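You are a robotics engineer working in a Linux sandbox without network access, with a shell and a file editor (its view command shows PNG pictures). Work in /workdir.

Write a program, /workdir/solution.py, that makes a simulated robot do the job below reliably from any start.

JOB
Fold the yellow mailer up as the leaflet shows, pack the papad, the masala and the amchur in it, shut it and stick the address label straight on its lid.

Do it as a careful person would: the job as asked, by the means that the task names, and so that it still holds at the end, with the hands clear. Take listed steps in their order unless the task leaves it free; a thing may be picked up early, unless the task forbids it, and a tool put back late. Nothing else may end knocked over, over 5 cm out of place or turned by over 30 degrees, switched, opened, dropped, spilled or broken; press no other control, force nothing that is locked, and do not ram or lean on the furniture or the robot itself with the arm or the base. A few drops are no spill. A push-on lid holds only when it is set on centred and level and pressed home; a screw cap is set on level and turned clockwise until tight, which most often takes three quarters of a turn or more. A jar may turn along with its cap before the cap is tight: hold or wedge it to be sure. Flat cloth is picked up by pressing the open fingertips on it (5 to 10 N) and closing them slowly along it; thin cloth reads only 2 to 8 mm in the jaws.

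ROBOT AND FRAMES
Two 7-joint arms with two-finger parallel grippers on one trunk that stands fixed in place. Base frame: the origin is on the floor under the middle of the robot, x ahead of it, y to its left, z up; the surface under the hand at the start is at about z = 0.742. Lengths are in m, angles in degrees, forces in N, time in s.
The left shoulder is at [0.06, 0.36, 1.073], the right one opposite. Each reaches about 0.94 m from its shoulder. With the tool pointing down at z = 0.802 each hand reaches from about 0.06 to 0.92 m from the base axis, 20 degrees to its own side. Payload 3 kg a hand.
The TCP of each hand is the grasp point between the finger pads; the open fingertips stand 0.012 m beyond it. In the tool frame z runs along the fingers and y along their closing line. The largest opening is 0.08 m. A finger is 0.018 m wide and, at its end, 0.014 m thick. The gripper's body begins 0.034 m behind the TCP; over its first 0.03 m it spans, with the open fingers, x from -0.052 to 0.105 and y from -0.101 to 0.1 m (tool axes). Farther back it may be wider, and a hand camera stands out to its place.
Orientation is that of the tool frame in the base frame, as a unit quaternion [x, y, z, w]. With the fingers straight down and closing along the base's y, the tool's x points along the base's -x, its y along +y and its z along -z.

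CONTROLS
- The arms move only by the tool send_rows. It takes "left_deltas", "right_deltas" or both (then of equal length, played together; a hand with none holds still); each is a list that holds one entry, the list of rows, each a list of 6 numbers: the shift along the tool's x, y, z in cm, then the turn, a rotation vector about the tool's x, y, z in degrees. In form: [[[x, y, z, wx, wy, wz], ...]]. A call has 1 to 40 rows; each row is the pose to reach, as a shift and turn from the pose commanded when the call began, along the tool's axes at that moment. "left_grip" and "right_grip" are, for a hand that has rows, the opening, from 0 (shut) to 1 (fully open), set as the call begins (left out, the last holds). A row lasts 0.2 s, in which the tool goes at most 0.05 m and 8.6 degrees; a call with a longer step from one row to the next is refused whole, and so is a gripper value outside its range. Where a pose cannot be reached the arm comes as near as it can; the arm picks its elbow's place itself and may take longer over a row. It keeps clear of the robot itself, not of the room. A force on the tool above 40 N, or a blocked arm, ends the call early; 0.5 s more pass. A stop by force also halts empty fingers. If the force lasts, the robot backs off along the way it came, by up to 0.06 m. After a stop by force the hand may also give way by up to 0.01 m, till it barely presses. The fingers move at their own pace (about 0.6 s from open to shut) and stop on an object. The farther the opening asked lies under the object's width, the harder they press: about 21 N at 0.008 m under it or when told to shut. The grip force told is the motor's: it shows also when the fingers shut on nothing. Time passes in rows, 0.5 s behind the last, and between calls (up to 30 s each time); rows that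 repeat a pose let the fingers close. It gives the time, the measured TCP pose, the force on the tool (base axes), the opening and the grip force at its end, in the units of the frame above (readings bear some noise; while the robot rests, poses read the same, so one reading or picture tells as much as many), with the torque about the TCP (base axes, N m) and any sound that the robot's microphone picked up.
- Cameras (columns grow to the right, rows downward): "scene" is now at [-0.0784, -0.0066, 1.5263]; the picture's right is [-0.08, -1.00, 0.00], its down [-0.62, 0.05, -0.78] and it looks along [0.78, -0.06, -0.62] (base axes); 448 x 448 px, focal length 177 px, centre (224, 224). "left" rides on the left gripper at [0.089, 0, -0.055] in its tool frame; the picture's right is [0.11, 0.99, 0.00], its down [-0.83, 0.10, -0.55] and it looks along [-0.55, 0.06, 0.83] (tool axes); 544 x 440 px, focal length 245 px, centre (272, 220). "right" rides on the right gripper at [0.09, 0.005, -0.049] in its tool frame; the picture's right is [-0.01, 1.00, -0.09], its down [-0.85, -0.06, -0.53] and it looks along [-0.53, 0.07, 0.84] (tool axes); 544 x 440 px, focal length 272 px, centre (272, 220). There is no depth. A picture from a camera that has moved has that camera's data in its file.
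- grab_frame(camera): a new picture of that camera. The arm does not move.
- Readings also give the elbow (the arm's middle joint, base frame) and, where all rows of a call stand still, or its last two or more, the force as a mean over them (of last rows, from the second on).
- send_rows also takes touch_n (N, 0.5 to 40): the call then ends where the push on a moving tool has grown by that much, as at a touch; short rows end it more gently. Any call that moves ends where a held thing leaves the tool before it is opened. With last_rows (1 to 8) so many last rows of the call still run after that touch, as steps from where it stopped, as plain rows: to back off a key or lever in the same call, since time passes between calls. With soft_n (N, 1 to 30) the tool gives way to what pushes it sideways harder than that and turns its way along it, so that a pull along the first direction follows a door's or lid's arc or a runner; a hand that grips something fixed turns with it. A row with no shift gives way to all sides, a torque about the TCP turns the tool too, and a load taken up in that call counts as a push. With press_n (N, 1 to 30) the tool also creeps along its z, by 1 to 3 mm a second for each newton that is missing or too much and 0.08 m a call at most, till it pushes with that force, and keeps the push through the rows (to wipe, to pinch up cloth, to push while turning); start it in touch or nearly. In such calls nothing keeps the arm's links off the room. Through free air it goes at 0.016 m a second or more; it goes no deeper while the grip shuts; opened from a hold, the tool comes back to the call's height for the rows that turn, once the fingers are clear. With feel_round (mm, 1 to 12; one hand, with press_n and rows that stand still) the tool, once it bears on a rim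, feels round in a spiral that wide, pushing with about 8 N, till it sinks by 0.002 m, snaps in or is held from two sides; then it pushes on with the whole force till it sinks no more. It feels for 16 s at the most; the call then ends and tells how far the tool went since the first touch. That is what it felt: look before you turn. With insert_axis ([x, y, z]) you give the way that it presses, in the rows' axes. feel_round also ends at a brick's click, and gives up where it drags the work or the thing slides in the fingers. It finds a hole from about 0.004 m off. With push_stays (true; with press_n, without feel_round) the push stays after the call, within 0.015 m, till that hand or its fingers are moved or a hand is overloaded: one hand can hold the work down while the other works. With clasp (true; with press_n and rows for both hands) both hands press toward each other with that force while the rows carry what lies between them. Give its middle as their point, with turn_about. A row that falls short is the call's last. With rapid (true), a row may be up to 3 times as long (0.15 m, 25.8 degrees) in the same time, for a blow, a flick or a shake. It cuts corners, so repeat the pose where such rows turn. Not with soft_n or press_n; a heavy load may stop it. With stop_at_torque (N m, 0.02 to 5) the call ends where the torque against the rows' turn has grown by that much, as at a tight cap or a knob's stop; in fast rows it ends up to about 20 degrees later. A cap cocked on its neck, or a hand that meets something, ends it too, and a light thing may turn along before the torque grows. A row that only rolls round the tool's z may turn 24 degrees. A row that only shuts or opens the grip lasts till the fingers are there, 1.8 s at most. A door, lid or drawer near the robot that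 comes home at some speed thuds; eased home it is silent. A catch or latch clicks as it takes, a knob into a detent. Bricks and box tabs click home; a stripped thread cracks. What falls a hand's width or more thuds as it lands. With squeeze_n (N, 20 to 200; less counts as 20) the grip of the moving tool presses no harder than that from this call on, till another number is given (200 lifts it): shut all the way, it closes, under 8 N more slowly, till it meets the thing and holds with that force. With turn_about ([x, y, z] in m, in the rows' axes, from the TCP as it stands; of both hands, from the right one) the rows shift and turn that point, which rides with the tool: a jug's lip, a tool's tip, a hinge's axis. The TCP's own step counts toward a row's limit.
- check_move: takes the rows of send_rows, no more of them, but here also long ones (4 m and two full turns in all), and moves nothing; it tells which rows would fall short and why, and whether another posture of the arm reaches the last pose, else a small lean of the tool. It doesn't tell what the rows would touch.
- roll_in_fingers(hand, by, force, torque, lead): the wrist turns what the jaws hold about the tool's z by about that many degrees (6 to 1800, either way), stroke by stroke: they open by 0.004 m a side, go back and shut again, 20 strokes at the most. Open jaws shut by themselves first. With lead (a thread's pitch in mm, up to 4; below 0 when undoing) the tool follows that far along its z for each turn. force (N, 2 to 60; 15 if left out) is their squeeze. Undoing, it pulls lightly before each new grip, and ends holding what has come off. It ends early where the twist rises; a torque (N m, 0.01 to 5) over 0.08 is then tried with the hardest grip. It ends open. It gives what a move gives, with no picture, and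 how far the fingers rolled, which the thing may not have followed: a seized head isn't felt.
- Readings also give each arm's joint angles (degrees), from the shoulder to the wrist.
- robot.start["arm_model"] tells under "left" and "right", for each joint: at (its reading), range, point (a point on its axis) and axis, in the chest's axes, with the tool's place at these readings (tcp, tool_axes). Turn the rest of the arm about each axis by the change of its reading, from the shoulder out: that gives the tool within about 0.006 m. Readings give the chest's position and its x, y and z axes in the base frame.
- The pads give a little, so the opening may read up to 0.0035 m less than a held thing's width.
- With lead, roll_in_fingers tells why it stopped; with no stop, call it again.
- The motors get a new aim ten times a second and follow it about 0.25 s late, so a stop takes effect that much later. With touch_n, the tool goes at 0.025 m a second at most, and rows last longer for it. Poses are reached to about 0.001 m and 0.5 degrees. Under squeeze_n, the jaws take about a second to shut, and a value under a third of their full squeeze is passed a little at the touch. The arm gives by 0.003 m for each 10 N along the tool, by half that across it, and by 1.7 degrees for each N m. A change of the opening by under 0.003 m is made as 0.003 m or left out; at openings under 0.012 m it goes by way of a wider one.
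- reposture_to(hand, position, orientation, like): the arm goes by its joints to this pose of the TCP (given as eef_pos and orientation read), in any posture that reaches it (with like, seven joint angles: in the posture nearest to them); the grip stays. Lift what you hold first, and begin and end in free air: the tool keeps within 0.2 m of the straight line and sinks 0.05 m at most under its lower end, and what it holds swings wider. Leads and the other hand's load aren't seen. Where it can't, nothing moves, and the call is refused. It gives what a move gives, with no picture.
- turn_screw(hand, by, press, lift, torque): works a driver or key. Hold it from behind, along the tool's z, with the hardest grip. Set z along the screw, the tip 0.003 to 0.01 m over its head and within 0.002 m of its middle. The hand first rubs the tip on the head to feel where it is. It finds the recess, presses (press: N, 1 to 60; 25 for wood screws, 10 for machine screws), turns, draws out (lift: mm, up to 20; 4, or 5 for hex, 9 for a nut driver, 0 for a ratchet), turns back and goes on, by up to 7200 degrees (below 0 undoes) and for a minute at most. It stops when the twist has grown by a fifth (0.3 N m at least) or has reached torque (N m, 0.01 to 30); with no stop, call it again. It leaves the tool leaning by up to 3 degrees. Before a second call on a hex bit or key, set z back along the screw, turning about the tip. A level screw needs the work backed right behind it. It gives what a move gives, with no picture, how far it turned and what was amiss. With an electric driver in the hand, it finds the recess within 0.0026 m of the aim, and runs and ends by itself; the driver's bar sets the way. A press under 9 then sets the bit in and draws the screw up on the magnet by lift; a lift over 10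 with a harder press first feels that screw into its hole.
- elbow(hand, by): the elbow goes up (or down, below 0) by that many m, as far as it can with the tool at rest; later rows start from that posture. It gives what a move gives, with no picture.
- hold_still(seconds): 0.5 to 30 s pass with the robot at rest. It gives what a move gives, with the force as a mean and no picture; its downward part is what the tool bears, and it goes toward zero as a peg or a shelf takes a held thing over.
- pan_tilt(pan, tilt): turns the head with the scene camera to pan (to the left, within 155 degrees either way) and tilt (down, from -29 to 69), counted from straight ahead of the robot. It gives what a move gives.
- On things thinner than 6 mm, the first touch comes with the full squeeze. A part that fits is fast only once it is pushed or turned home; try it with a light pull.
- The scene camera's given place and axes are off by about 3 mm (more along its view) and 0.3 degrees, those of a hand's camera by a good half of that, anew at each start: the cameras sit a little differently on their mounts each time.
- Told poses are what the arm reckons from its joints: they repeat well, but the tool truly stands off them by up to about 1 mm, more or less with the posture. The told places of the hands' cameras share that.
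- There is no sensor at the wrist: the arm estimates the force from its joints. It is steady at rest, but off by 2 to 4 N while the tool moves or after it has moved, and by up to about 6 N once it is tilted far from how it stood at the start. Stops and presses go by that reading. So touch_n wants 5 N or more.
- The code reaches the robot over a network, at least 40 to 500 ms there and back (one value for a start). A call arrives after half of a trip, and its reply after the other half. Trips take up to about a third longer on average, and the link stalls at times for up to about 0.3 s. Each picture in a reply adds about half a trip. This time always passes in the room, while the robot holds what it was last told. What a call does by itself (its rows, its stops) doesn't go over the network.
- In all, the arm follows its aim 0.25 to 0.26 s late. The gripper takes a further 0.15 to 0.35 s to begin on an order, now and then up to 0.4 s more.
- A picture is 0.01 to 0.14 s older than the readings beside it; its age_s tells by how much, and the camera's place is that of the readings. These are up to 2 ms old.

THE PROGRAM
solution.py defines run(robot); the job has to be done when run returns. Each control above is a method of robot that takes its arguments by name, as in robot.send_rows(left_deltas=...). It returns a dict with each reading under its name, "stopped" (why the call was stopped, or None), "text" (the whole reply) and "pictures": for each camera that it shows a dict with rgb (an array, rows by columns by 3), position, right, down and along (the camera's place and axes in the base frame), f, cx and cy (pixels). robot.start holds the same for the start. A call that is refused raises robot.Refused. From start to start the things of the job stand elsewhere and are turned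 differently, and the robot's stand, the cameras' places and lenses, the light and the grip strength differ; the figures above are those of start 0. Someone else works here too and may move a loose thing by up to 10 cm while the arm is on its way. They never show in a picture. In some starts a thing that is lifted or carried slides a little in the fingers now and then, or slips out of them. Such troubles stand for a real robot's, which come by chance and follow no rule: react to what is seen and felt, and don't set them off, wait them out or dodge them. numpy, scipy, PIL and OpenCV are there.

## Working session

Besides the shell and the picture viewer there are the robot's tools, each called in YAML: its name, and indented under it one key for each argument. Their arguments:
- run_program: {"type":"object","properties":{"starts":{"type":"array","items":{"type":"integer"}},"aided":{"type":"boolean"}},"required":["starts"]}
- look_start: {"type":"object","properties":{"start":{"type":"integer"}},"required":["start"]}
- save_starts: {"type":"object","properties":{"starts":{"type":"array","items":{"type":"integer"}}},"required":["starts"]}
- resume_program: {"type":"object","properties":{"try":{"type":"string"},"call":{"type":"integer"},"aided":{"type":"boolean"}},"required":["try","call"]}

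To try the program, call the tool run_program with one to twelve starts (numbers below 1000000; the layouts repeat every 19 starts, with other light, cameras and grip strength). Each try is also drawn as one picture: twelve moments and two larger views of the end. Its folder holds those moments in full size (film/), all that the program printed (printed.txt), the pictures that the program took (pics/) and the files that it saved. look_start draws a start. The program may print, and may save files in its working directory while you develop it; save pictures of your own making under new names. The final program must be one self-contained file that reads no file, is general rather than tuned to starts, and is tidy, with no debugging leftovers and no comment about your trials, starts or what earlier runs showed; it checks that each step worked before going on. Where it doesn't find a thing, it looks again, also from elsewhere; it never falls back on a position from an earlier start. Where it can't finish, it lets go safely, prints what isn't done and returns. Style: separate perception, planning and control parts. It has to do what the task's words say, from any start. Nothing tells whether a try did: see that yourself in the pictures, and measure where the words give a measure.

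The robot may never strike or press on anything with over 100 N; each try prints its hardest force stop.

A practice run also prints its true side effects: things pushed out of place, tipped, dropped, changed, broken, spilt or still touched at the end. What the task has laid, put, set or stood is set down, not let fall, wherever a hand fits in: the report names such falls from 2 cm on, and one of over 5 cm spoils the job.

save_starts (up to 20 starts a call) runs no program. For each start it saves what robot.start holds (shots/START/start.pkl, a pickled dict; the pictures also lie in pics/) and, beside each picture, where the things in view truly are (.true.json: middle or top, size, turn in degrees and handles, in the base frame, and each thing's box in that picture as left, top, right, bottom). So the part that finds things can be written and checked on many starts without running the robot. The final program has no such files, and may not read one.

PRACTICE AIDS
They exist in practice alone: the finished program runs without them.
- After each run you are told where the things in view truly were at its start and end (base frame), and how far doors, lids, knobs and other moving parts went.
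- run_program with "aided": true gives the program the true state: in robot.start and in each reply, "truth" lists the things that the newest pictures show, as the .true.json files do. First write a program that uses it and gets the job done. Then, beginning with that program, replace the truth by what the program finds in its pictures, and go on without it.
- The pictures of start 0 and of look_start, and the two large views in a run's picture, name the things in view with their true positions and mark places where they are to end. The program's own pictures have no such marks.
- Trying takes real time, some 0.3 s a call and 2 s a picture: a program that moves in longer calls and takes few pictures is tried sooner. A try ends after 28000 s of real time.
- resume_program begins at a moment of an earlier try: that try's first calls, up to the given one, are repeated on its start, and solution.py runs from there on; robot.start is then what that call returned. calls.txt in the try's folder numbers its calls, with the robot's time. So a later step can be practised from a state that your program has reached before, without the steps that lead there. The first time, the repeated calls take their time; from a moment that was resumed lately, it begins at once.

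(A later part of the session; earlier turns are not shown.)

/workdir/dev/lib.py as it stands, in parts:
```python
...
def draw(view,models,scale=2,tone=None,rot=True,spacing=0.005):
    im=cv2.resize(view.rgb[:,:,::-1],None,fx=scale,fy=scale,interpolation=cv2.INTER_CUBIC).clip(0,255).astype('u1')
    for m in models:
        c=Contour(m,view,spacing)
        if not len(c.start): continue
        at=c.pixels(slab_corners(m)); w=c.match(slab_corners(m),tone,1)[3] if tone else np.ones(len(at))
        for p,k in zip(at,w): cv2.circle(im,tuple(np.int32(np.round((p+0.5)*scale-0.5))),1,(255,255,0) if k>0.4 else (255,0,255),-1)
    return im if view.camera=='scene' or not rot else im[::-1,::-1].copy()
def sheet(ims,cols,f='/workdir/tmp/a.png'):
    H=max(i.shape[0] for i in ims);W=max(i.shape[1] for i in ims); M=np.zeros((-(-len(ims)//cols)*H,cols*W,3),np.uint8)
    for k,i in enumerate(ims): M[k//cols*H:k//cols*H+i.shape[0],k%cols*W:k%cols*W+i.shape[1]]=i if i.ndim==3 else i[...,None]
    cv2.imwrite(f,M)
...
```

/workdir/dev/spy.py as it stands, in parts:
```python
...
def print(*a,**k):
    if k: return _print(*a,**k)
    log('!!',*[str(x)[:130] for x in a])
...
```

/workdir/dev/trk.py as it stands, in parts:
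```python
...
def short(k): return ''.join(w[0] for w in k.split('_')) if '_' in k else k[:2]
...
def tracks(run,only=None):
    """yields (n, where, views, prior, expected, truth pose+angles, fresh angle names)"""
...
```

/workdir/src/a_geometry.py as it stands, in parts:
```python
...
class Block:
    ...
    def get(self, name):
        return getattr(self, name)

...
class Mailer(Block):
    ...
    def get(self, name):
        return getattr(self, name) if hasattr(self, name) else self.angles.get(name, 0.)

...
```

```bash
cd /workdir && cat src/d_2layout.py src/d_3pack.py
```

```text
PIVOT = np.array([0, 0.03, 0])          # the point of the blank about which it is dragged round
NEAREST, FARTHEST = 0.35, 0.765         # comfortable level distances of a wrist from its shoulder
GRIP_HEIGHT = 0.0105                    # from the bottom of a held carton up to the fingertips
GRIP_BACK, GRIP_LEAN = 0.008, 6         # a carton is held off its middle and aslant, so that the hand clears the lid


def shortfall(value, wanted):
    return np.maximum(wanted - value, 0)


def strain(hand, wrists):
    """How far wrist places lie outside the comfortable range of an arm."""
    distance = np.linalg.norm(wrists[..., :2] - shoulder(hand), axis=-1)
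    return shortfall(distance, NEAREST) + shortfall(FARTHEST, distance)


def wrist_of(pose):
    return pose[:3] - 0.207 * tool_axes(pose)[:, 2]


def ball_gap(block, balls):
    above = balls[..., 2] - block.z - block.height
    return (np.where(above > 0, np.hypot(np.maximum(block.gap(balls), 0), above), block.gap(balls)) - balls[..., 3]).min(-1)


def room_gap(room, balls):
    """The room that sets of balls leave to the feeder and to the leaflet, which leans back."""
    sheared = balls.copy()
    sheared[..., :2] -= 0.5 * (balls[..., 2:3] - room.table.z) * rz(room.leaflet.yaw)[:2, 1]
    return np.minimum(ball_gap(room.feeder, balls), ball_gap(room.leaflet, sheared))


def set_out(places, points):
    """Points (or balls) given about the origin, at each of many places [x, y, yaw]."""
    c, s = np.cos(np.radians(places[..., 2:])), np.sin(np.radians(places[..., 2:]))
    out = np.broadcast_to(points, places.shape[:-1] + points.shape).copy()
    out[..., 0] = places[..., :1] + c * points[:, 0] - s * points[:, 1]
    out[..., 1] = places[..., 1:2] + s * points[:, 0] + c * points[:, 1]
    return out


def blank_balls(box, filled):
    """The flat blank about the origin, as points on its outline and, if filled, all over it."""
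    outlines = [outline for outline, _ in replace(box, x=0, y=0, yaw=0, angles={}).slabs().values()]
    points = np.vstack([np.linspace(outline, np.roll(outline, 1, 0), 4, endpoint=False).reshape(-1, 3) for outline in outlines])
    points = points[np.argsort(-np.linalg.norm((points - PIVOT)[:, :2], axis=1))]
    points = points[np.unique(np.round(points / 0.025), axis=0, return_index=True)[1]]
    if filled:
        return lift(np.vstack([points] + [outline.mean(0) for outline in outlines]), 0)
    return lift(points[np.linalg.norm((points - PIVOT)[:, :2], axis=1) > 0.135], 0)


def work_balls(box):
    """What the blank and the working hands take up about the origin."""
    balls = np.vstack([hand_balls(pose, opening) for _, pose, opening in working_poses(box.but(x=0, y=0, yaw=0))])
    return np.vstack([balls, blank_balls(box, True)])


def plan_stations(box, room, cartons):
    """Places [x, y, yaw] of the mailer at which all the work can be done, the best first."""
    box = box.but(x=0, y=0, yaw=0, front=82, back=82)
    spots = room.table.to_base(lift(plane_grid((-0.3, -0.23), (0.2, -0.05), 0.01), 0)).reshape(-1, 3)[:, :2]
    places = np.vstack([lift(spots, yaw) for yaw in range(-90, -54, 5)])
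    cost = ((places[:, 2] + 75) / 15) ** 2 + ((places[:, 0] - 0.56) / 0.1) ** 2 + (places[:, 1] / 0.15) ** 2
    for hand in HANDS:
        wrists = np.array([wrist_of(pose) for worker, pose, _ in working_poses(box) if worker == hand])
        cost += (strain(hand, set_out(places, wrists)).max(1) / 0.015) ** 2
    pressed = [tip_of(panel_hold(box, 'right')) + (0, v, 0) for v in (-0.04, 0.04)] + [(-box.length / 2 - 0.07, 0, 0)]
    cost += (shortfall(-room.table.gap(set_out(places, np.vstack([box.corners(), pressed]))).max(1), 0.035) / 0.01) ** 2
    places, cost = places[np.argsort(cost)[:2000]], np.sort(cost)[:2000]
    balls = set_out(places, work_balls(box))
    cost += (shortfall(room_gap(room, balls), 0.03) / 0.008) ** 2
    cost += sum(1.0 * (ball_gap(carton, balls) < 0.02) for carton in cartons.values())
    return places[np.argsort(cost)], np.sort(cost)


def plan_drag(box, station, room, cartons):
    """The places [x, y, yaw] through which the flat blank goes to its station: shift, turn, shift."""
    start, goal = box.to_base(PIVOT)[:2], set_out(station, PIVOT[None])[0, :2]
    spots = np.vstack([np.linspace(start, goal, 5), plane_grid(np.minimum(start, goal) - 0.1,
                                                               np.maximum(start, goal) + 0.1, 0.025).reshape(-1, 2)])
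    change = wrap(station[2] - box.yaw)
    turns = [change] + [change - math.copysign(360, change)] * int(abs(change) > 130)
    corners = np.array([[(*start, 0), (*spot, first * angle), (*spot, second * angle), (*goal, angle)]
                        for spot in spots for angle in turns
                        for first, second in ((0, 0), (0.5, 0.5), (1, 1), (0, 1), (0, 0.6), (0.3, 0.7))]) + (0, 0, box.yaw)
    ways = np.concatenate([np.linspace(corners[:, k], corners[:, k + 1], 9, axis=1)[:, 1:] for k in range(3)], 1)
    balls = set_out(ways, blank_balls(box, False) - np.r_[PIVOT, 0])
    cost = np.linalg.norm(np.diff(corners, axis=1) * (1, 1, 0.003), axis=-1).sum(1) / 0.1
    cost += ((shortfall(room_gap(room, balls), 0.025) / 0.005) ** 2).mean(1)
    cost += ((shortfall(-room.table.gap(ways), 0.11) / 0.01) ** 2).mean(1)
    cost += sum(1.5 * (ball_gap(carton, balls).min(1) < 0.012) for carton in cartons.values())
    way = ways[cost.argmin()]
    return np.c_[set_out(way, -PIVOT[None])[:, 0, :2], way[:, 2]]


def drag_poses(box, way, height):
    """Both hands' poses, pressing on the blank either side of its pivot, as it goes along a way."""
    across = np.array([*cs(-90 - (box.yaw + way[-1, 2]) / 2), 0])
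    twist = math.degrees(math.atan2(across[1], across[0]))
    twist -= 360 * round((box.yaw + 90 + twist) / 360)
    return {hand: [at(box.but(x=x, y=y, yaw=yaw), PIVOT + s * 0.1 * across + UP * height, twist + s * 90, s * 10 * across[:2])
                   for x, y, yaw in way] for hand, s in SIGN.items()}


def grip_pose(carton, hand):
    """The jaws across a carton's width, the wrist near the middle of its roll."""
    easy = bearing(hand, carton.origin) + 20 * SIGN[hand]
    yaw = easy + wrap(carton.yaw - easy, 180)
    along = np.array([*cs(yaw), 0])
    return tip_pose(carton.origin - GRIP_BACK * along + UP * GRIP_HEIGHT, yaw, -GRIP_LEAN * along[:2])


def finger_room(carton, opening, others):
    """The room that the fingertips, open either side of a carton, leave to other things."""
    spots = [(u, side * (opening / 2 + FINGER), 0) for u in np.linspace(-0.018, 0.018, 7) for side in (-1, 1)]
    return min([other.gap(carton.to_base(spots)).min() for other in others if other is not carton], default=1)


def grip_opening(carton, others):
    openings = carton.width + np.array([0.022, 0.016, 0.011, 0.007])
    return next((opening for opening in openings if finger_room(carton, opening, others) > 0.003), openings[-1])


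def grip_cost(carton, hand, room, others):
    pose = grip_pose(carton, hand)
    balls = hand_balls(pose, carton.width + 0.024)
    gap = min([room_gap(room, balls)] + [ball_gap(other, balls) for other in others])
    return (strain(hand, wrist_of(pose)) / 0.02) ** 2 + (shortfall(gap, 0.005) / 0.005) ** 2


def packing_hand(box, carton):
    return 'right' if box.to_local(carton.origin)[0] > 0 else 'left'


def standing_lid(box):
    """The room that the lid and its wings take up while the box stands open."""
    return Block(*box.to_base((0, box.width / 2 + 0.01, 0)), box.yaw, box.length + 2 * box.height - 0.03, 0.04, 0.23)


def plan_parking(carton, box, room, others, taken):
    """Where to put a carton, clear of the balls `taken`, till it is packed: (cost, hand, place)."""
    spots = room.table.to_base(lift(plane_grid((-0.48, -0.28), (0.48, 0.28), 0.015), 0)).reshape(-1, 3)
    spots = spots[room.table.gap(spots) < -0.04]
    spots = spots[(cdist(spots + UP * 0.01, taken[:, :3]) - taken[:, 3]).min(1) > 0.035]
    places = np.vstack([lift(spots[:, :2], room.table.yaw + twist) for twist in (-45, 0, 45, 90)])
    outline = np.vstack([SQUARE, SQUARE * (0, 1)]) * (carton.length, carton.width)
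    points = set_out(places, lift(outline, carton.z + 0.01))
    free = (cdist(points.reshape(-1, 3), taken[:, :3]) - taken[:, 3]).min(1).reshape(points.shape[:2])
    free = np.min([free, 0.01 - room.table.gap(points)] + [other.gap(points) - 0.01 for other in others], (0, 2))
    costs = (shortfall(free, 0.03) / 0.008) ** 2 + np.linalg.norm(places[:, :2] - carton.origin[:2], axis=1) / 0.3
    best = math.inf, None, None
    for hand in HANDS:
        reach = (strain(hand, wrist_of(grip_pose(carton, hand))) / 0.02) ** 2
        bounds = costs + reach + (shortfall(0.03, strain(hand, places)) / 0.02) ** 2
        for index in np.argsort(bounds)[:150]:
            if bounds[index] >= best[0]:
                break
            place = carton.but(**dict(zip(('x', 'y', 'yaw'), places[index])))
            cost = (costs[index] + reach + grip_cost(place, hand, room, others)
                    + grip_cost(place, packing_hand(box, place), room, [standing_lid(box)]))
            if cost < best[0]:
                best = cost, hand, place
    return best


def plan_layout(box, room, cartons):
    """The station, and the cartons to be put out of the way first: (station, [(name, hand, place)])."""
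    stations, costs = plan_stations(box, room, cartons)
    plans = []
    while len(stations) and len(plans) < 4 and not any(plan[0] < costs[0] + 3 for plan in plans):
        station, cost, moves, lying = stations[0], costs[0], [], dict(cartons)
        placed = box.but(x=station[0], y=station[1], yaw=station[2])
        swept = set_out(plan_drag(box, station, room, cartons), blank_balls(box, True) - (0, 0, 0, 0.008)).reshape(-1, 4)
        swept = swept[np.unique(np.round(swept / 0.012), axis=0, return_index=True)[1]]
        taken = np.vstack([swept, set_out(station, work_balls(box.but(front=82, back=82)))])
        taken = taken[taken[:, 2] - taken[:, 3] < box.z + 0.05]
        for name, carton in sorted(cartons.items(), key=lambda item: -finger_room(item[1], 0.06, cartons.values())):
            if ball_gap(carton, taken) < 0.02 or grip_cost(carton, packing_hand(placed, carton), room,
                                                          [standing_lid(placed)]) > 4:
                others = [lying[key] for key in lying if key != name]
                extra, hand, lying[name] = plan_parking(carton, placed, room, others, taken)
                cost += extra
                if hand is None:
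                    break
                moves.append((name, hand, lying[name]))
        plans.append((cost, station, moves))
        distinct = np.linalg.norm((stations - station) * (1, 1, 0.004), axis=1) > 0.05
        stations, costs = stations[distinct], costs[distinct]
    return min(plans, key=lambda plan: plan[0])


def carton_watch_pose(point, hand, twist=0, height=0.13):
    """A pose from which the hand's camera sees a place on the table from close by."""
    out = point[:2] - shoulder(hand)
    spot = shoulder(hand) + out * min(1, 0.74 / np.linalg.norm(out))
    yaw = bearing(hand, point) / 2 + twist
    return np.array([*spot, point[2] + height, yaw, *(8 * np.array(cs(yaw)))])


def way_round(box, room, hand, pose):
    """From above a pose near the table to the side of the open box, clear of its lid, and as low as can be."""
    s, (u, v, _) = SIGN[hand], box.to_local(pose[:3])
    wide = standing_lid(box).length / 2 + 0.12
    spots = [(u, v)] + [(s * max(abs(u), wide), v), (s * wide, -0.03)] * int(v > -0.03) + [(s * 0.22, -0.056)]
    spots = box.to_base(lift(spots, 0.045))
    if room.feeder.gap(np.linspace(spots[:-1], spots[1:], 9)).min() < 0.08:
        spots[:, 2] += room.feeder.height - 0.015
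    last = at(box, (0, 0, 0), 0, (0, -GRIP_LEAN))
    return [tip_pose(spot, held[3], held[4:]) for spot, held in zip(spots, [pose] * (len(spots) // 2) + [last] * 2)]


def packing_pose(box, back, u, z, v=0., tilt=0., aside=0.):
    """A held carton, whose middle lies `back` beyond the fingertips, with its bottom at u, z in the box."""
    return at(box, (u, v + 0.0017 - back, z + GRIP_HEIGHT), 0, (-tilt, -GRIP_LEAN), (0, aside, 0))


def plan_packing(box, widths, index):
    """The places (u, z, v, tilt, aside) through which a carton goes in.

    The fingers leave no room to set a carton against a wall. So the first goes in right of the middle, the second
    pushes it to the right wall and goes in left of the middle, and the third, tilted, pushes the second to the
    left wall and goes between them.
    """
    width, top = widths[index], CARD + CARTON_HEIGHT
    gap = min((box.length - 0.025 - sum(widths)) / 4, 0.007)
    edge, reach = box.length / 2 - 0.0125 - gap, box.length / 2 - 0.038
    low = max(CARD + 0.0015, box.height - 0.04 - GRIP_HEIGHT)
    over = max(low, top + 0.002 - GRIP_HEIGHT)
    if index == 0:
        return [(reach - width / 2, low)]
    if index == 1:
        u = width / 2 - reach
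        return [(u, over), (edge - widths[0] - width / 2, over), (u, over), (u, low)]
    tilt = np.clip(math.degrees((0.0695 - box.height) / 0.075), 0, 9.5)
    u = max(edge - widths[0] - gap - width, widths[1] - reach + 0.004)
    pushes = [(side, top - 0.0045, 0, tilt, width / 2) for side in (u, widths[1] - edge, widths[1] - edge + gap)]
    return pushes + [((widths[1] - widths[0]) / 2, over + 0.0005)]


LABEL_LEAN = 55                         # the fingers come at the label from aslant, one above it and one below
LABEL_GRIP = 0.0255                     # from the label's middle to the fingertips
LABEL_U = 0.12                          # where the leaflet shows the label, as a share of the mailer's length


def slanted(block, point, roll, drop=0., lean=LABEL_LEAN):
    """The fingers pointing along a block's v axis and down, the hand's camera to one side (roll is 1 or -1)."""
    return at(block, point, 90 * roll, (0, -lean), (0, drop * roll, 0))


def label_pick_way(label, roll, lean):
    return [slanted(label, (0, -LABEL_GRIP - back, 0.003 + z), roll, lean=lean)
            for back, z in ((0.05, 0.12), (0.035, 0), (0, 0), (0, 0.15))]


def label_pose(box, roll, v, z, drop=0.):
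    return slanted(box, (LABEL_U * box.length, v, box.height + 0.002 + z), roll, drop)


def label_lay_way(box, roll):
    """Brings the label's drooping far end to its place on the lid, then lowers the held end about it."""
    free = LABEL_GRIP + LABEL_SIZE[1] / 2 - 0.0005
    arc = [(0.0345 - math.sqrt(free ** 2 - z ** 2) + 0.074 * (0.04 - z), z)
           for z in (0.04, 0.035, 0.03, 0.025, 0.02, 0.016, 0.013)]
    return [label_pose(box, roll, v, z) for v, z in [(-0.02, 0.16), (-0.015, 0.05)] + arc]


def label_leave_way(box, roll):
    """Draws the lower finger out from under the label."""
    return [label_pose(box, roll, v, z, 0.003) for v, z in ((-0.0245, 0.013), (-0.04, 0.013), (-0.06, 0.013), (-0.09, 0.16))]


def dab_pose(box, v, z, lean=0):
    """The left hand's fingertips over the label."""
    return at(box, (LABEL_U * box.length, v, box.height + 0.002 + z), -160, (-0.22 * lean, lean))


def plan_posture(arm, way, obstacles):
    """The joint angles at the first pose from which an arm follows a way best: (cost, joints)."""
    best, tried = (math.inf, None), []
    for turned, swung, rolled, wound in itertools.product((-40, 0, 40), (-50, 0, 50), (-120, -40, 40, 120), (-130, 30)):
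        joints = first = arm.reach(way[0], np.array([turned, 30., swung, 125, rolled, 55, wound]))
        if first is None or any(np.abs(first - other).max() < 15 for other in tried):
            continue
        tried.append(first)
        cost = 0
        for pose in way:
            joints = arm.reach(pose, joints)
            if joints is None:
                break
            margin = np.minimum(joints - arm.range[:, 0], arm.range[:, 1] - joints).min()
            gap = min(ball_gap(block, arm.balls(joints)) for block in obstacles)
            cost = max(cost, (shortfall(margin, 30) / 12) ** 2 + (shortfall(gap, 0.05) / 0.02) ** 2 + (joints[2] / 90) ** 2)
        else:
            best = min(best, (cost, first), key=lambda option: option[0])
    return best


def turning_poses(box, change, height):
    """Both hands' poses, pressing on the rims of the side walls, as the shut box is turned on the spot."""
    return {hand: [at(box.but(yaw=box.yaw + angle), (s * box.length / 2, 0, box.height - 0.001 + height), s * 90, (s * 12, 0))
                   for angle in np.linspace(0, change, 8)] for hand, s in SIGN.items()}


def plan_laying(arm, box, room, roll):
    laying = label_lay_way(box, roll)
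    return plan_posture(arm, [laying[0], laying[-1]] + label_leave_way(box, roll)[2:], (room.table, room.feeder, box))


def plan_turning(arm, box, room):
    """How far to turn the box for labelling: the wrist cannot point the fingers straight away from the shoulder."""
    return next((change for change in (0, -15, -25) if plan_laying(arm, box.but(yaw=box.yaw + change), room, 1)[0] < 3), -35)


def plan_label(arm, label, box, room):
    """Which way round the hand takes the label: (cost, roll, way for taking it, postures for taking and laying it)."""
    plans = []
    for roll in (1, -1):
        extra, laying = plan_laying(arm, box, room, roll)
        for lean in (LABEL_LEAN, 42):
            way = label_pick_way(label, roll, lean)
            cost, taking = plan_posture(arm, way, (room.table, room.feeder, box))
            plans.append((cost + extra + (LABEL_LEAN - lean) / 4, roll, way, taking, laying))
    return min(plans, key=lambda plan: plan[0])
```

```bash
cd /workdir && cat dev/mk.sh dev/spy.py dev/x_job.py dev/trk.py dev/lg.sh dev/calls.py dev/lib.py dev/ed.py; ls runs 2>/dev/null | tail -30; ls
```

```text
#!/bin/bash
# mk.sh TRUTH FIRST LAST FROM
cd /workdir; (cat src/[a-f]_*.py dev/spy.py; echo "TRUTH,FIRST,LAST,FROM=${1:-0},${2:-0},${3:-99},'$4'"; cat dev/x_job.py $X) > solution.py; python3 -m py_compile solution.py

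# ---- development only
import json, pickle, sys
def log(*a):
    with open('log.txt', 'a') as f: print(*a, file=f)
_print=print
def print(*a,**k):
    if k: return _print(*a,**k)
    log('!!',*[str(x)[:130] for x in a])
class Spy:
    def __init__(s, robot):
        s.r = robot; s.start = robot.start; s.Refused = robot.Refused; s.n = 0; s.T = {}; s.see(s.start)
    def see(s, r):
        s.fresh = set()
        for t in r.get('truth', []):
            k = t['name'].replace('yellow mailer ', ''); s.T[k] = {**t, 'n': s.n}; s.fresh.add(k)
    def __getattr__(s, name):
        def call(**k):
            s.n += 1; r = getattr(s.r, name)(**k); s.see(r)
            f = sys._getframe(1); where = []
            while f and f.f_code.co_name != 'run':
                if f.f_code.co_name not in ('move', 'go', 'look', '<listcomp>', 'nudge', 'jaws', 'attempt'): where.append(f'{f.f_code.co_name}+{f.f_lineno-f.f_code.co_firstlineno}')
                f = f.f_back
            with open('raw.jsonl', 'a') as f: f.write(json.dumps({'n': s.n, 'call': name, 'where': where, **{a: v for a, v in r.items() if a not in ('pictures', 'text')}}) + '\n')
            if r.get('stopped'): log(f'[{s.n}] STOP', where[:2], r['stopped'][8:75])
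            for a, v in r.items():
                if 'out of reach' in a or a in ('heard',): log(f'[{s.n}] ##', where[:2], a[:24], str(v)[:150])
            return r
        return call
    def block(s, name):
        t = s.T[name]; return Block(*t['centre'][:2], t['foot_top_z'][0], t['yaw'], *t['size'])
ANGLE={'front wall':'front','back wall':'back','lid':'lid','tuck flap':'flap'}
for h_ in HANDS: ANGLE.update({f'{h_} {a}':f'{h_}_{b}' for a,b in (('outer wall','outer'),('wall top','rim'),('inner wall','inner'),('front ear','front_ear'),('back ear','back_ear'),('lid wing','wing'))})
def short(k): return ''.join(w[0] for w in k.split('_')) if '_' in k else k[:2]
class Dev(Job):
    def track(s,**e):
        prior=s.box; n=s.robot.n
        try: super().track(**e)
        finally:
            with open('tracks.pkl','ab') as f: pickle.dump((n,s.robot.n,vars(prior),e,vars(s.box),{k:v.copy() for k,v in s.arms.mounts.items()}),f)
        T=s.robot.T; b=s.box
        if 'yellow mailer' in T:
            m=T['yellow mailer']; t=b.but(x=m['centre'][0],y=m['centre'][1],yaw=m['yaw'],**{ANGLE[k]:T[k]['now'] for k in ANGLE if k in T and T[k]['n']>n})
            d=(b.to_local(t.origin)*1000)[:2]
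            log(f'[{s.robot.n}]',sys._getframe(1).f_code.co_name,f'{d[0]:.1f},{d[1]:.1f},{wrap(t.yaw-b.yaw):.1f}',*(['tilt',m['tilt']] if m['tilt'] else []),*[f'{short(k)}={t.get(k):.0f}/{b.get(k):.0f}' for k in t.angles if k in e or abs(t.get(k)-b.get(k))>4])
            if TRUTH: s.box=t
        else:
            d=(prior.to_local(b.origin)*1000)[:2]
            log(f'[{s.robot.n}]',sys._getframe(1).f_code.co_name,f'moved {d[0]:.1f},{d[1]:.1f},{wrap(b.yaw-prior.yaw):.1f}',*[f'{short(k)}={b.get(k):.0f}' for k in b.angles if k in e or abs(prior.get(k)-b.get(k))>4])
        return s.box
    def feel_edge(s,*a):
        r=super().feel_edge(*a); log(f'  edge {r*1000:.1f}'); return r
    def feel_table(s,*a):
        r=super().feel_table(*a); log(f'  table {r*1000:.1f}'); return r
    def save(s,i):
        if s.box: pickle.dump(dict(box=vars(s.box),room=[vars(b) for b in vars(s.room).values()],label=vars(s.label),cartons={k:vars(c) for k,c in s.cartons.items()},mounts=s.arms.mounts,station=getattr(s,'station',None)),open(f'state{i}.pkl','wb'))
    def restore(s,f):
        d=pickle.load(open(f,'rb')); s.box=Mailer(**d['box']); s.room=Room(*[Block(**b) for b in d['room']]); s.label=Block(**d['label']); s.cartons={k:Block(**c) for k,c in d['cartons'].items()}; s.station=d['station']
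        for k in d['mounts']: s.arms.mounts[k][:]=d['mounts'][k]
def last_box(run,call):
    f=open(f'/workdir/runs/{run}/tracks.pkl','rb'); b=None
    try:
        while 1:
            t=pickle.load(f)
            if t[1]<=call: b=t[4]
    except EOFError: return Mailer(**b)
def run(robot):
    import traceback
    robot=Spy(robot); job=Dev(robot)
    if FIRST: job.restore(f'/workdir/runs/{FROM}/state{FIRST}.pkl')
    try:
        if 'custom' in globals(): return custom(job)
        for i,(step,*a) in list(enumerate(job.steps()))[FIRST:LAST]:
            job.save(i); log(f'== {i} @{robot.n} t={job.arms.reply["time"]:.0f}',step.__name__,*a); job.attempt(step,*a)
        job.save(i+1); log(f'== {i+1} @{robot.n} t={job.arms.reply["time"]:.0f} END')
    except (Failed,GaveUp) as e: log('FAILED',e)
    except Exception: log(traceback.format_exc())
exec(open('/workdir/dev/lib.py').read())
ANGLE={'front wall':'front','back wall':'back','lid':'lid','tuck flap':'flap'}
for h_ in HANDS: ANGLE.update({f'{h_} {a}':f'{h_}_{b}' for a,b in (('outer wall','outer'),('wall top','rim'),('inner wall','inner'),('front ear','front_ear'),('back ear','back_ear'),('lid wing','wing'))})
def short(k): return ''.join(w[0] for w in k.split('_')) if '_' in k else k[:2]
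_s=start(0); ARMS={h:ArmModel(_s['arm_model'][h],_s['chest position']) for h in HANDS}
def tracks(run,only=None):
    """yields (n, where, views, prior, expected, truth pose+angles, fresh angle names)"""
    d='/workdir/runs/'+run.replace('_','_start'); R=[json.loads(l) for l in open(d+'/raw.jsonl')]
    fs=sorted([f for f in glob.glob(d+'/pics/*.png') if '/000_' not in f],key=lambda f:int(os.path.basename(f).split('_')[0])); P=dict(zip([r['n'] for r in R if r['call']=='grab_frame'],fs))
    f=open(d+'/tracks.pkl','rb')
    while 1:
        try: n0,n1,prior,e,box,mounts=pickle.load(f)
        except EOFError: return
        if only and n1 not in only or n0+1 not in P: continue
        last=[r for r in R[:n0] if 'left_eef_pos' in r][-1]
        balls=np.vstack([hand_balls(pose_of(np.array(last[h+'_eef_pos']),Rotation.from_quat(last[h+'_orientation']).as_matrix(),0),last[h+'_gripper_width']) for h in HANDS]+[ARMS[h].balls(np.array(last[h+'_joint angles'])) for h in HANDS])
        views=[View(P[n][:-4].split('_')[-1],pic(P[n]),mounts[P[n][:-4].split('_')[-1]],balls) for n in range(n0+1,n1+1) if n in P]
        T={t['name'].replace('yellow mailer ',''):t for r in R[n0:n1] for t in r.get('truth',[])}; prior=Mailer(**prior); A={ANGLE[k]:T[k]['now'] for k in ANGLE if k in T}
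        t=prior.but(**e).but(**A)
        if 'yellow mailer' in T: m=T['yellow mailer']; t=t.but(x=m['centre'][0],y=m['centre'][1],yaw=m['yaw'])
        else:
            k=[k for k in ('front wall','back wall','left outer wall','right outer wall') if k in T]
            if k: dd=np.mean([np.array(T[q]['centre'])-t.slabs()[ANGLE[q]][0].mean(0) for q in k],0); t=t.but(x=t.x+dd[0],y=t.y+dd[1])
        yield n1,'/'.join(w.split('+')[0].replace('fold_','') for w in R[n0]['where'] if not w.startswith('track')),views,prior,e,t,A,T
#!/bin/bash
# lg.sh RUN START [maxlines]: only the noteworthy log lines
python3 - "$@" <<'P'
import sys,re
L=open(f'/workdir/runs/{sys.argv[1]}_start{sys.argv[2]}/log.txt').read().split('\n'); head=None; o=[]; last=None
for l in L:
    if l.startswith('=='): head=l; 
    big=False; m=re.search(r'\] \w+ (?:moved )?(-?[\d.]+),(-?[\d.]+),(-?[\d.]+)',l)
    if m: big=max(abs(float(x)) for x in m.groups())>float(sys.argv[4] if len(sys.argv)>4 else 6)
    if ('!!' in l or 'STOP' in l and 'survey' not in l or '##' in l or 'FAILED' in l or big or 'END' in l or 'tilt' in l or 'Error' in l or 'File' in l):
        l=re.sub(r"hand out of reach, row \d+ \(row \d+:","REACH",l).replace("'","").replace('the force on the tool','F')[:125]; k=re.sub(r'[-\d.]+','',l)[:45]
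        if k==last: continue
        last=k
        if head and head!=l: o.append(head)
        head=None; o.append(l)
print('---',sys.argv[2]); print('\n'.join(o[:int(sys.argv[3]) if len(sys.argv)>3 else 25]))
P
"""calls.py run first last [hands]"""
import sys,json,glob,pickle
exec(open('/workdir/src/a_geometry.py').read())
d=glob.glob('/workdir/runs/'+sys.argv[1].replace('_','_start'))[0]; a,b=int(sys.argv[2]),int(sys.argv[3]); hs=sys.argv[4] if len(sys.argv)>4 else 'lr'
box=Mailer(**pickle.load(open(max(glob.glob(d+'/state*.pkl'),key=lambda f:int(f.split('state')[-1][:-4])),'rb'))['box']); T={}; last={}
tr=[]
try:
    f=open(d+'/tracks.pkl','rb')
    while 1: tr.append(pickle.load(f))
except Exception: pass
print(f'L/2 {box.length*500:.1f} W/2 {box.width*500:.1f} H {box.height*1000:.1f}')
for l in open(d+'/raw.jsonl'):
    r=json.loads(l); F={t['name'].replace('yellow mailer ',''):t for t in r.get('truth',[])}; T.update(F)
    if not a<=r['n']<=b or 'left_eef_pos' not in r or r['call']=='grab_frame': continue
    old=[t for t in tr if t[1]<r['n']]
    if old: box=Mailer(**old[-1][4])
    o=f"{r['n']} {r['where'][0]}"
    for h in HANDS:
        if h[0] in hs:
            p=pose_of(np.array(r[h+'_eef_pos']),Rotation.from_quat(r[h+'_orientation']).as_matrix(),0)
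            o+=f' {h[0]}:'+','.join(f'{x*1000:.1f}' for x in box.to_local(tip_of(p)))+' F'+','.join(f'{x:.0f}' for x in r[h+'_force']@rz(box.yaw))+f" w{r[h+'_gripper_width']*1000:.1f}/{r[h+'_finger_force']:.0f}"
            if 'j' in hs: o+=' j'+','.join(f'{x:.0f}' for x in r[h+'_joint angles'])
    if 'yellow mailer' in F:
        m=F['yellow mailer']; e=box.to_local(m['centre'])*1000
        if np.abs(e[:2]).max()>1.5 or m['tilt']: o+=f" M{e[0]:.0f},{e[1]:.0f} t{m['tilt']}"
    for k,t in sorted(F.items()):
        if 'now' in t and abs(t['now']-last.get(k,0))>1.5: o+=' '+''.join(w[0] for w in k.replace(' wall','').split())+f"={t['now']:.0f}"; last[k]=t['now']
    print(o+(' STOP' if r['stopped'] else '')+(' CLICK' if 'heard' in r else ''))
import sys,glob,time; sys.path.insert(0,'/workdir/dev')
from data import *
for f in sorted(glob.glob('/workdir/src/[a-d]_*.py')): exec(compile(open(f).read(),f,'exec'))
def true_mailer(n):
    m=truth(n)['yellow mailer']; return Mailer(*m['centre'][:2],m['foot_top_z'][0],m['yaw'],*m['size'][:2],HS[n]/1000)
def diff(a,b): return ' '.join(f'{k[0]}{(getattr(a,k)-getattr(b,k))*1000:+.1f}' for k in ('x','y','z','length','width','height'))+f' yaw{wrap(a.yaw-b.yaw):+.1f}'
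def draw(view,models,scale=2,tone=None,rot=True,spacing=0.005):
    im=cv2.resize(view.rgb[:,:,::-1],None,fx=scale,fy=scale,interpolation=cv2.INTER_CUBIC).clip(0,255).astype('u1')
    for m in models:
        c=Contour(m,view,spacing)
        if not len(c.start): continue
        at=c.pixels(slab_corners(m)); w=c.match(slab_corners(m),tone,1)[3] if tone else np.ones(len(at))
        for p,k in zip(at,w): cv2.circle(im,tuple(np.int32(np.round((p+0.5)*scale-0.5))),1,(255,255,0) if k>0.4 else (255,0,255),-1)
    return im if view.camera=='scene' or not rot else im[::-1,::-1].copy()
def sheet(ims,cols,f='/workdir/tmp/a.png'):
    H=max(i.shape[0] for i in ims);W=max(i.shape[1] for i in ims); M=np.zeros((-(-len(ims)//cols)*H,cols*W,3),np.uint8)
    for k,i in enumerate(ims): M[k//cols*H:k//cols*H+i.shape[0],k%cols*W:k%cols*W+i.shape[1]]=i if i.ndim==3 else i[...,None]
    cv2.imwrite(f,M)
def load(d,mounts=None):
    """views of a run, each with .raw (last reading) and .T (truth so far)"""
    mounts={c:np.zeros(6) for c in ('left','right','scene')} if mounts is None else mounts
    fs=sorted([f for f in glob.glob(d+'/pics/*.png') if '/000_' not in f],key=lambda f:int(os.path.basename(f).split('_')[0])); out=[]; T={}
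    for l in open(d+'/raw.jsonl'):
        r=json.loads(l); fresh={t['name'].replace('yellow mailer ',''):t for t in r.get('truth',[])}; T={**T,**fresh}
        if 'left_eef_pos' in r: last=r
        if r['call']=='grab_frame' and fs:
            f=fs.pop(0); c=f[:-4].split('_')[-1]
            poses={h:pose_of(np.array(last[h+'_eef_pos']),Rotation.from_quat(last[h+'_orientation']).as_matrix(),0) for h in HANDS}
            v=View(c,pic(f),mounts[c],np.vstack([hand_balls(poses[h],last[h+'_gripper_width']) for h in HANDS])); v.raw=last; v.T=T; v.fresh=fresh; v.where=r['where']; v.n=r['n']; v.poses=poses; out.append(v)
    return out
def survey_dir(n): return glob.glob(f'/workdir/runs/06[123]_start{n}')[0]
def tblock(t): return Block(*t['centre'][:2],t['foot_top_z'][0],t['yaw'],*t['size'])
def surveyed(n):
    m,k=pickle.load(open('/workdir/tmp/cal.pkl','rb'))[n]; return Mailer(**m),load(survey_dir(n),k)
def sub(f,*pairs):
    f='/workdir/src/'+[x for x in __import__('os').listdir('/workdir/src') if x.startswith(f)][0]; s=open(f).read()
    for a,b in zip(pairs[::2],pairs[1::2]):
        if isinstance(a,tuple): i=s.index(a[0]); j=s.index(a[1],i) if a[1] else len(s); s=s[:i]+b+s[j:]
        else: assert s.count(a)==1,(a,s.count(a)); s=s.replace(a,b)
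    open(f,'w').write(s)
063_start13
063_start14
063_start15
063_start16
063_start17
063_start18
064_start0
064_start1
064_start14
064_start3
065_start0
066_start0
066_start11
066_start13
067_start0
067_start1
067_start12
067_start3
068_start0
068_start1
068_start12
068_start13
068_start16
069_start0
070_start11
070_start13
070_start14
070_start19
070_start20
070_start4
__pycache__
dev
pics
runs
shots
solution.py
src
start0
tmp
```

```bash
cd /workdir && python3 dev/calls.py 070_19 625 640 rj; python3 - <<'P'
import json
for l in open('/workdir/runs/070_start19/raw.jsonl'):
    r=json.loads(l)
    if 630<=r['n']<=640:
        print(r['n'],r['call'],r['where'][:1],r.get('right_eef_pos'),r.get('right_force'),r.get('right_ft_torque'),r.get('stopped'),[ (t['name'],t.get('centre'),t.get('yaw'),t.get('size')) for t in r.get('truth',[]) if 'label' in t['name'] or 'feeder' in t['name']] if r['n'] in (631,632,633,634) else '')
P
tail -20 runs/070_start19/log.txt
```

```text
L/2 94.5 W/2 52.8 H 63.1
626 reposture+1 r:182.5,-1.0,270.2 F-0,-0,0 w80.0/0 j-42,24,60,107,-25,67,-52 b=91 f=89 li=99 llw=91 lo=90 lt=81 l=90 ri=99 rlw=89 ro=90 rt=81 tf=90
627 reposture+1 r:182.5,-1.3,269.9 F0,-1,-1 w80.0/0 j-49,31,70,106,-34,71,-47
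628 ready+5 r:233.0,8.9,119.6 F0,-0,2 w80.0/0 j-44,43,56,110,-46,52,-39
632 stick_label+4 r:460.7,-142.0,182.3 F1,-1,1 w80.0/0 j-48,37,37,92,-20,66,38
634 stick_label+4 r:463.0,-142.7,182.9 F1,-1,-1 w80.0/0 j-51,40,45,93,-34,68,-23
636 stick_label+12 r:462.7,-143.2,242.6 F1,-0,-1 w80.0/0 j-53,36,48,90,-32,74,-24
637 reposture+1 r:400.0,-182.3,197.6 F1,1,1 w80.0/0 j-67,14,51,133,-138,24,48
638 stick_label+14 r:441.5,-154.8,77.4 F1,0,-2 w28.0/0 j-58,40,42,122,-148,37,45
639 stick_label+15 r:443.2,-152.8,82.9 F0,-1,2 w0.4/36 j-58,39,42,122,-149,38,46 STOP
640 withdraw+4 r:443.1,-153.2,152.1 F2,-0,-0 w0.4/36 j-60,29,44,124,-141,30,43
630 grab_frame ['track+2'] None None None None 
631 grab_frame ['track+2'] None None None None [('address label', [0.692, -0.547, 0.818], -119.0, [0.05, 0.075, 0.0]), ('label feeder', [0.732, -0.569, 0.78], -119.0, [0.12, 0.118, 0.075])]
632 send_rows ['stick_label+4'] [0.6913, -0.5467, 0.9372] [-0.6, -0.9, 0.8] [0.08, -0.03, 0.05] None [('address label', [0.692, -0.547, 0.818], -119.0, [0.05, 0.075, 0.0]), ('label feeder', [0.732, -0.569, 0.78], -119.0, [0.12, 0.118, 0.075])]
633 grab_frame ['stick_label+5'] None None None None [('address label', [0.692, -0.547, 0.818], -119.0, [0.05, 0.075, 0.0]), ('label feeder', [0.732, -0.569, 0.78], -119.0, [0.12, 0.118, 0.075])]
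634 send_rows ['stick_label+4'] [0.692, -0.547, 0.9378] [-0.8, -1.2, -0.9] [0.27, -0.1, 0.26] None [('address label', [0.692, -0.547, 0.818], -119.0, [0.05, 0.075, 0.0]), ('label feeder', [0.732, -0.569, 0.78], -119.0, [0.12, 0.118, 0.075])]
635 grab_frame ['stick_label+5'] None None None None 
636 send_rows ['stick_label+12'] [0.6914, -0.547, 0.9975] [0.3, -1.5, -0.8] [0.19, -0.04, 0.07] None 
637 reposture_to ['reposture+1'] [0.6167, -0.5058, 0.9472] [1.6, -0.2, 1.2] [0.17, 0.09, 0.09] None 
638 send_rows ['stick_label+14'] [0.6605, -0.5294, 0.827] [0.7, -0.3, -1.7] [-0.01, -0.12, 0.02] None 
639 send_rows ['stick_label+15'] [0.663, -0.5299, 0.8324] [-0.7, -0.9, 2.0] [0.02, -0.18, 0.21] stopped in row 2 (right hand): the force on the tool passed its limit at 40 N (the readings are from after the stop); the commanded pose is now the measured one 
640 send_rows ['withdraw+4'] [0.6626, -0.5301, 0.9016] [0.8, -1.6, -0.1] [0.21, 0.15, 0.09] None 
[583] fold_flap 0.0,0.0,0.0
[594] watch 0.0,0.0,0.0 li=8/9 fl=76/76
== 17 @594 t=1067 tuck
[599] ready 0.0,0.0,0.0
[604] STOP ['tuck+7'] in row 9 (right hand): the held thing left the tool; the commanded 
[614] watch -0.1,-2.2,0.0 li=90/90 fl=90/90
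== 18 @614 t=1103 turn_box
[625] watch 0.0,0.0,12.0
== 19 @625 t=1118 stick_label
[631] ready 0.0,0.0,0.0
[639] STOP ['stick_label+15'] in row 2 (right hand): the force on the tool passed its limit at 40
!! stick_label: stopped in row 2 (right hand): the force on the tool passed its limit at 40 N (the readings are from after the stop);
[645] watch 0.0,0.0,0.0
[650] ready 0.0,0.0,0.0
!! stick_label: the label is not on its feeder
[660] watch 0.0,0.0,0.0
[664] ready 0.0,0.0,0.0
!! stick_label: the label is not on its feeder
[674] watch 0.0,0.0,0.0
FAILED stick_label
```

```bash
cd /workdir && for s in 11 14 20; do grep -n reposture runs/070_start$s/calls.txt | tail -5 | cut -c1-330; done; python3 dev/calls.py 070_20 600 700 rj | grep stick_label | head -12
```

```text
550:550 970.9 s reposture_to
551:551 972.1 s reposture_to
561:561 989.4 s reposture_to
571:571 1006.0 s reposture_to
586:586 1024.8 s reposture_to
425:425 742.0 s reposture_to
451:451 784.8 s reposture_to
479:479 835.9 s reposture_to
490:490 857.3 s reposture_to
505:505 874.0 s reposture_to
461:461 934.0 s reposture_to
486:486 983.2 s reposture_to
515:515 1041.8 s reposture_to
519:519 1052.5 s reposture_to
532:532 1080.6 s reposture_to
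```

```bash
cd /workdir && rm -f tmp/a.png && cat > tmp/t1.py <<'P'
exec(open('/workdir/dev/trk.py').read())
for n,w,views,prior,e,t,A,T in tracks('070_20'):
    print(n,w,{short(k):v for k,v in e.items()},' '.join(f'{short(k)}={v:.0f}' for k,v in A.items() if abs(v)>1))
P
python3 tmp/t1.py
```

```text
56 watch/drag {} 
68 watch/drag {} 
79 watch/drag {} 
85 ready/front {} 
98 front {'fr': 12} fr=11
111 watch/front {'fr': 82} fr=83 lfe=-1 rfe=-1
116 ready/back {} fr=83 lfe=-1 rfe=-1
129 back {'ba': 42, 'li': 2} fr=83 ba=34 lw=1 rfe=-1
141 watch/back {'ba': 82, 'li': 4} li=6 lfe=-1 lbe=-1 lw=2 rfe=-1 rbe=-1
145 ready/ear {} lfe=-1 lbe=-1 lw=2 rfe=-1
159 watch/ear {'rbe': 81} li=5 lfe=-1 lbe=-1 lw=-2 rfe=-1 rbe=80
163 ready/ear {} lfe=-1 lw=-2 rfe=-1 rbe=80
181 watch/ear {'rfe': 81} li=5 lfe=-1 lbe=-1 lw=-2 rfe=81 rbe=80
186 ready/ear {} lfe=-1 lbe=-1 lw=-2 rfe=81
199 watch/ear {'lbe': 81} li=5 lfe=-1 lbe=78 lw=-1 rfe=81 rbe=80
205 ready/ear {} lfe=-1 lbe=78 lw=-1 rfe=81
218 watch/ear {'lfe': 81} li=5 lfe=81 lbe=78 lw=-1 rfe=81 rbe=80
222 ready/roll_side {} lfe=81 lbe=78 lw=-1 rfe=81
231 roll_side {} fr=84 ba=82 li=5 rfe=81 rbe=80
262 watch/roll_side {'fr': 89, 'ba': 88, 'lo': 90, 'lr': 90, 'li': 90, 'lfe': 90, 'lbe': 90} li=4 lo=90 lr=75 li=104 lfe=90 lbe=90 lw=-1 rfe=81
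267 ready/roll_side {} lo=90 lr=75 li=104 lfe=90 lbe=90 lw=-1 rfe=81 rbe=80
276 roll_side {} fr=90 ba=88 li=4 lo=90 lr=75 li=104 lfe=90 lbe=90 lw=-1
312 watch/roll_side {'fr': 89, 'ba': 88, 'ro': 90, 'rr': 90, 'ri': 90, 'rfe': 90, 'rbe': 90} li=4 lo=90 lr=75 li=104 lw=-1 ro=90 rr=82 ri=97 rfe=90
317 ready/pack {} li=4 lo=90 lr=75 li=104 lbe=90 lw=-1 ro=90 rr=82 ri=97 rbe=90
332 pack {} fr=90 li=4 lo=90 lr=75 li=104 lfe=90 lbe=90 lw=-1 rr=82
339 pack {} fr=90 ba=89 li=4 lr=75 li=104 lw=-1 ro=90 rr=82 ri=97
344 watch/pack {} li=4 lo=90 lr=75 li=104 lw=-1 ro=90 rr=82 ri=97
348 ready/pack {} li=4 lo=90 lr=75 li=104 lbe=90 lw=-1 ro=90 rr=82 ri=97 rbe=90
363 pack {} fr=90 li=4 lo=90 lr=75 li=104 lfe=90 lbe=90 lw=-1 rr=82
371 pack {} fr=90 ba=89 li=4 lo=90 lr=75 li=104 lbe=90 lw=-1 rr=82 ri=97
376 watch/pack {} li=4 lo=90 lr=75 li=104 lw=-1 ro=90 rr=82 ri=97
380 ready/pack {} li=4 lo=90 lr=75 li=104 lbe=90 lw=-1 ro=90 rr=82 ri=97 rbe=90
395 pack {} fr=90 li=4 lo=90 lr=75 li=104 lfe=90 lbe=90 lw=-1 rr=82
403 pack {} fr=90 ba=89 li=4 lr=75 li=104 lw=-1 ro=90 rr=82 ri=97
408 watch/pack {} li=4 lo=90 lr=75 li=104 lw=-1 ro=90 rr=82 ri=97
412 ready/wing {} li=4 lo=90 lr=75 li=104 lbe=90 lw=-1 ro=90 rr=82 ri=97 rbe=90
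421 wing {} fr=91 ba=89 li=4 lo=90 lr=75 li=104 lfe=90 lbe=90 lw=-1 rr=82
432 watch/wing {'rw': 90} li=3 lo=90 lr=75 li=104 lw=-1 ro=90 rr=82 ri=97 rw=93
438 ready/wing {} li=3 lo=90 lr=75 li=104 lbe=90 lw=-1 ro=90 rr=82 ri=97 rbe=90 rw=93
448 wing {} fr=91 ba=90 li=3 lr=75 li=104 lw=-1 ro=90 rr=82 ri=97 rfe=90 rbe=90 rw=93
459 watch/wing {'lw': 90} li=3 lo=90 lr=75 li=104 lw=91 ro=90 rr=82 ri=97 rw=93
465 ready/flap {} li=3 lo=90 lr=75 li=104 lbe=90 lw=91 ro=90 rr=82 ri=97 rbe=90 rw=93
474 flap {} fr=91 ba=90 li=3 lo=90 lr=75 li=104 lfe=90 lbe=90 lw=91 rr=82
485 watch/flap {'li': 9, 'fl': 76} li=8 fl=76 lo=90 lr=75 li=104 lw=91 ro=90 rr=82 ri=97 rw=93
490 ready/tuck {} li=8 fl=76 lo=90 lr=75 li=104 lbe=90 lw=91 ro=90 rr=82 ri=97 rw=93
505 watch/tuck {'li': 90, 'fl': 90} fr=89 ba=91 li=89 fl=91 lo=90 lr=75 li=104 lbe=90 lw=91 ro=90 rr=82 ri=97 rw=93
509 ready/stick_label {} fr=89 ba=91 li=89 fl=91 lo=90 lr=75 li=104 lw=91 ro=90 rr=82 ri=97 rw=93
524 stick_label {} fr=89 ba=91 li=89 fl=91 lo=90 lr=75 li=104 lbe=90 lw=91 ro=90 rr=82 ri=97 rfe=90 rw=93
547 watch/stick_label {} fr=89 ba=91 li=92 fl=88 lo=90 lr=75 li=104 lw=91 ro=90 rr=82 ri=97 rfe=90 rw=93
```

```bash
cd /workdir && rm -f tmp/a.png && cat > tmp/t2.py <<'P'
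exec(open('/workdir/dev/trk.py').read())
ims=[]
for n,w,views,prior,e,t,A,T in tracks(sys.argv[1],[int(a) for a in sys.argv[2:]]):
    ims+=[draw(v,[t],1,blank_edge) for v in views]
sheet(ims,3)
P
python3 tmp/t2.py 070_20 98 218 231 505
```

```text
(no output)
```

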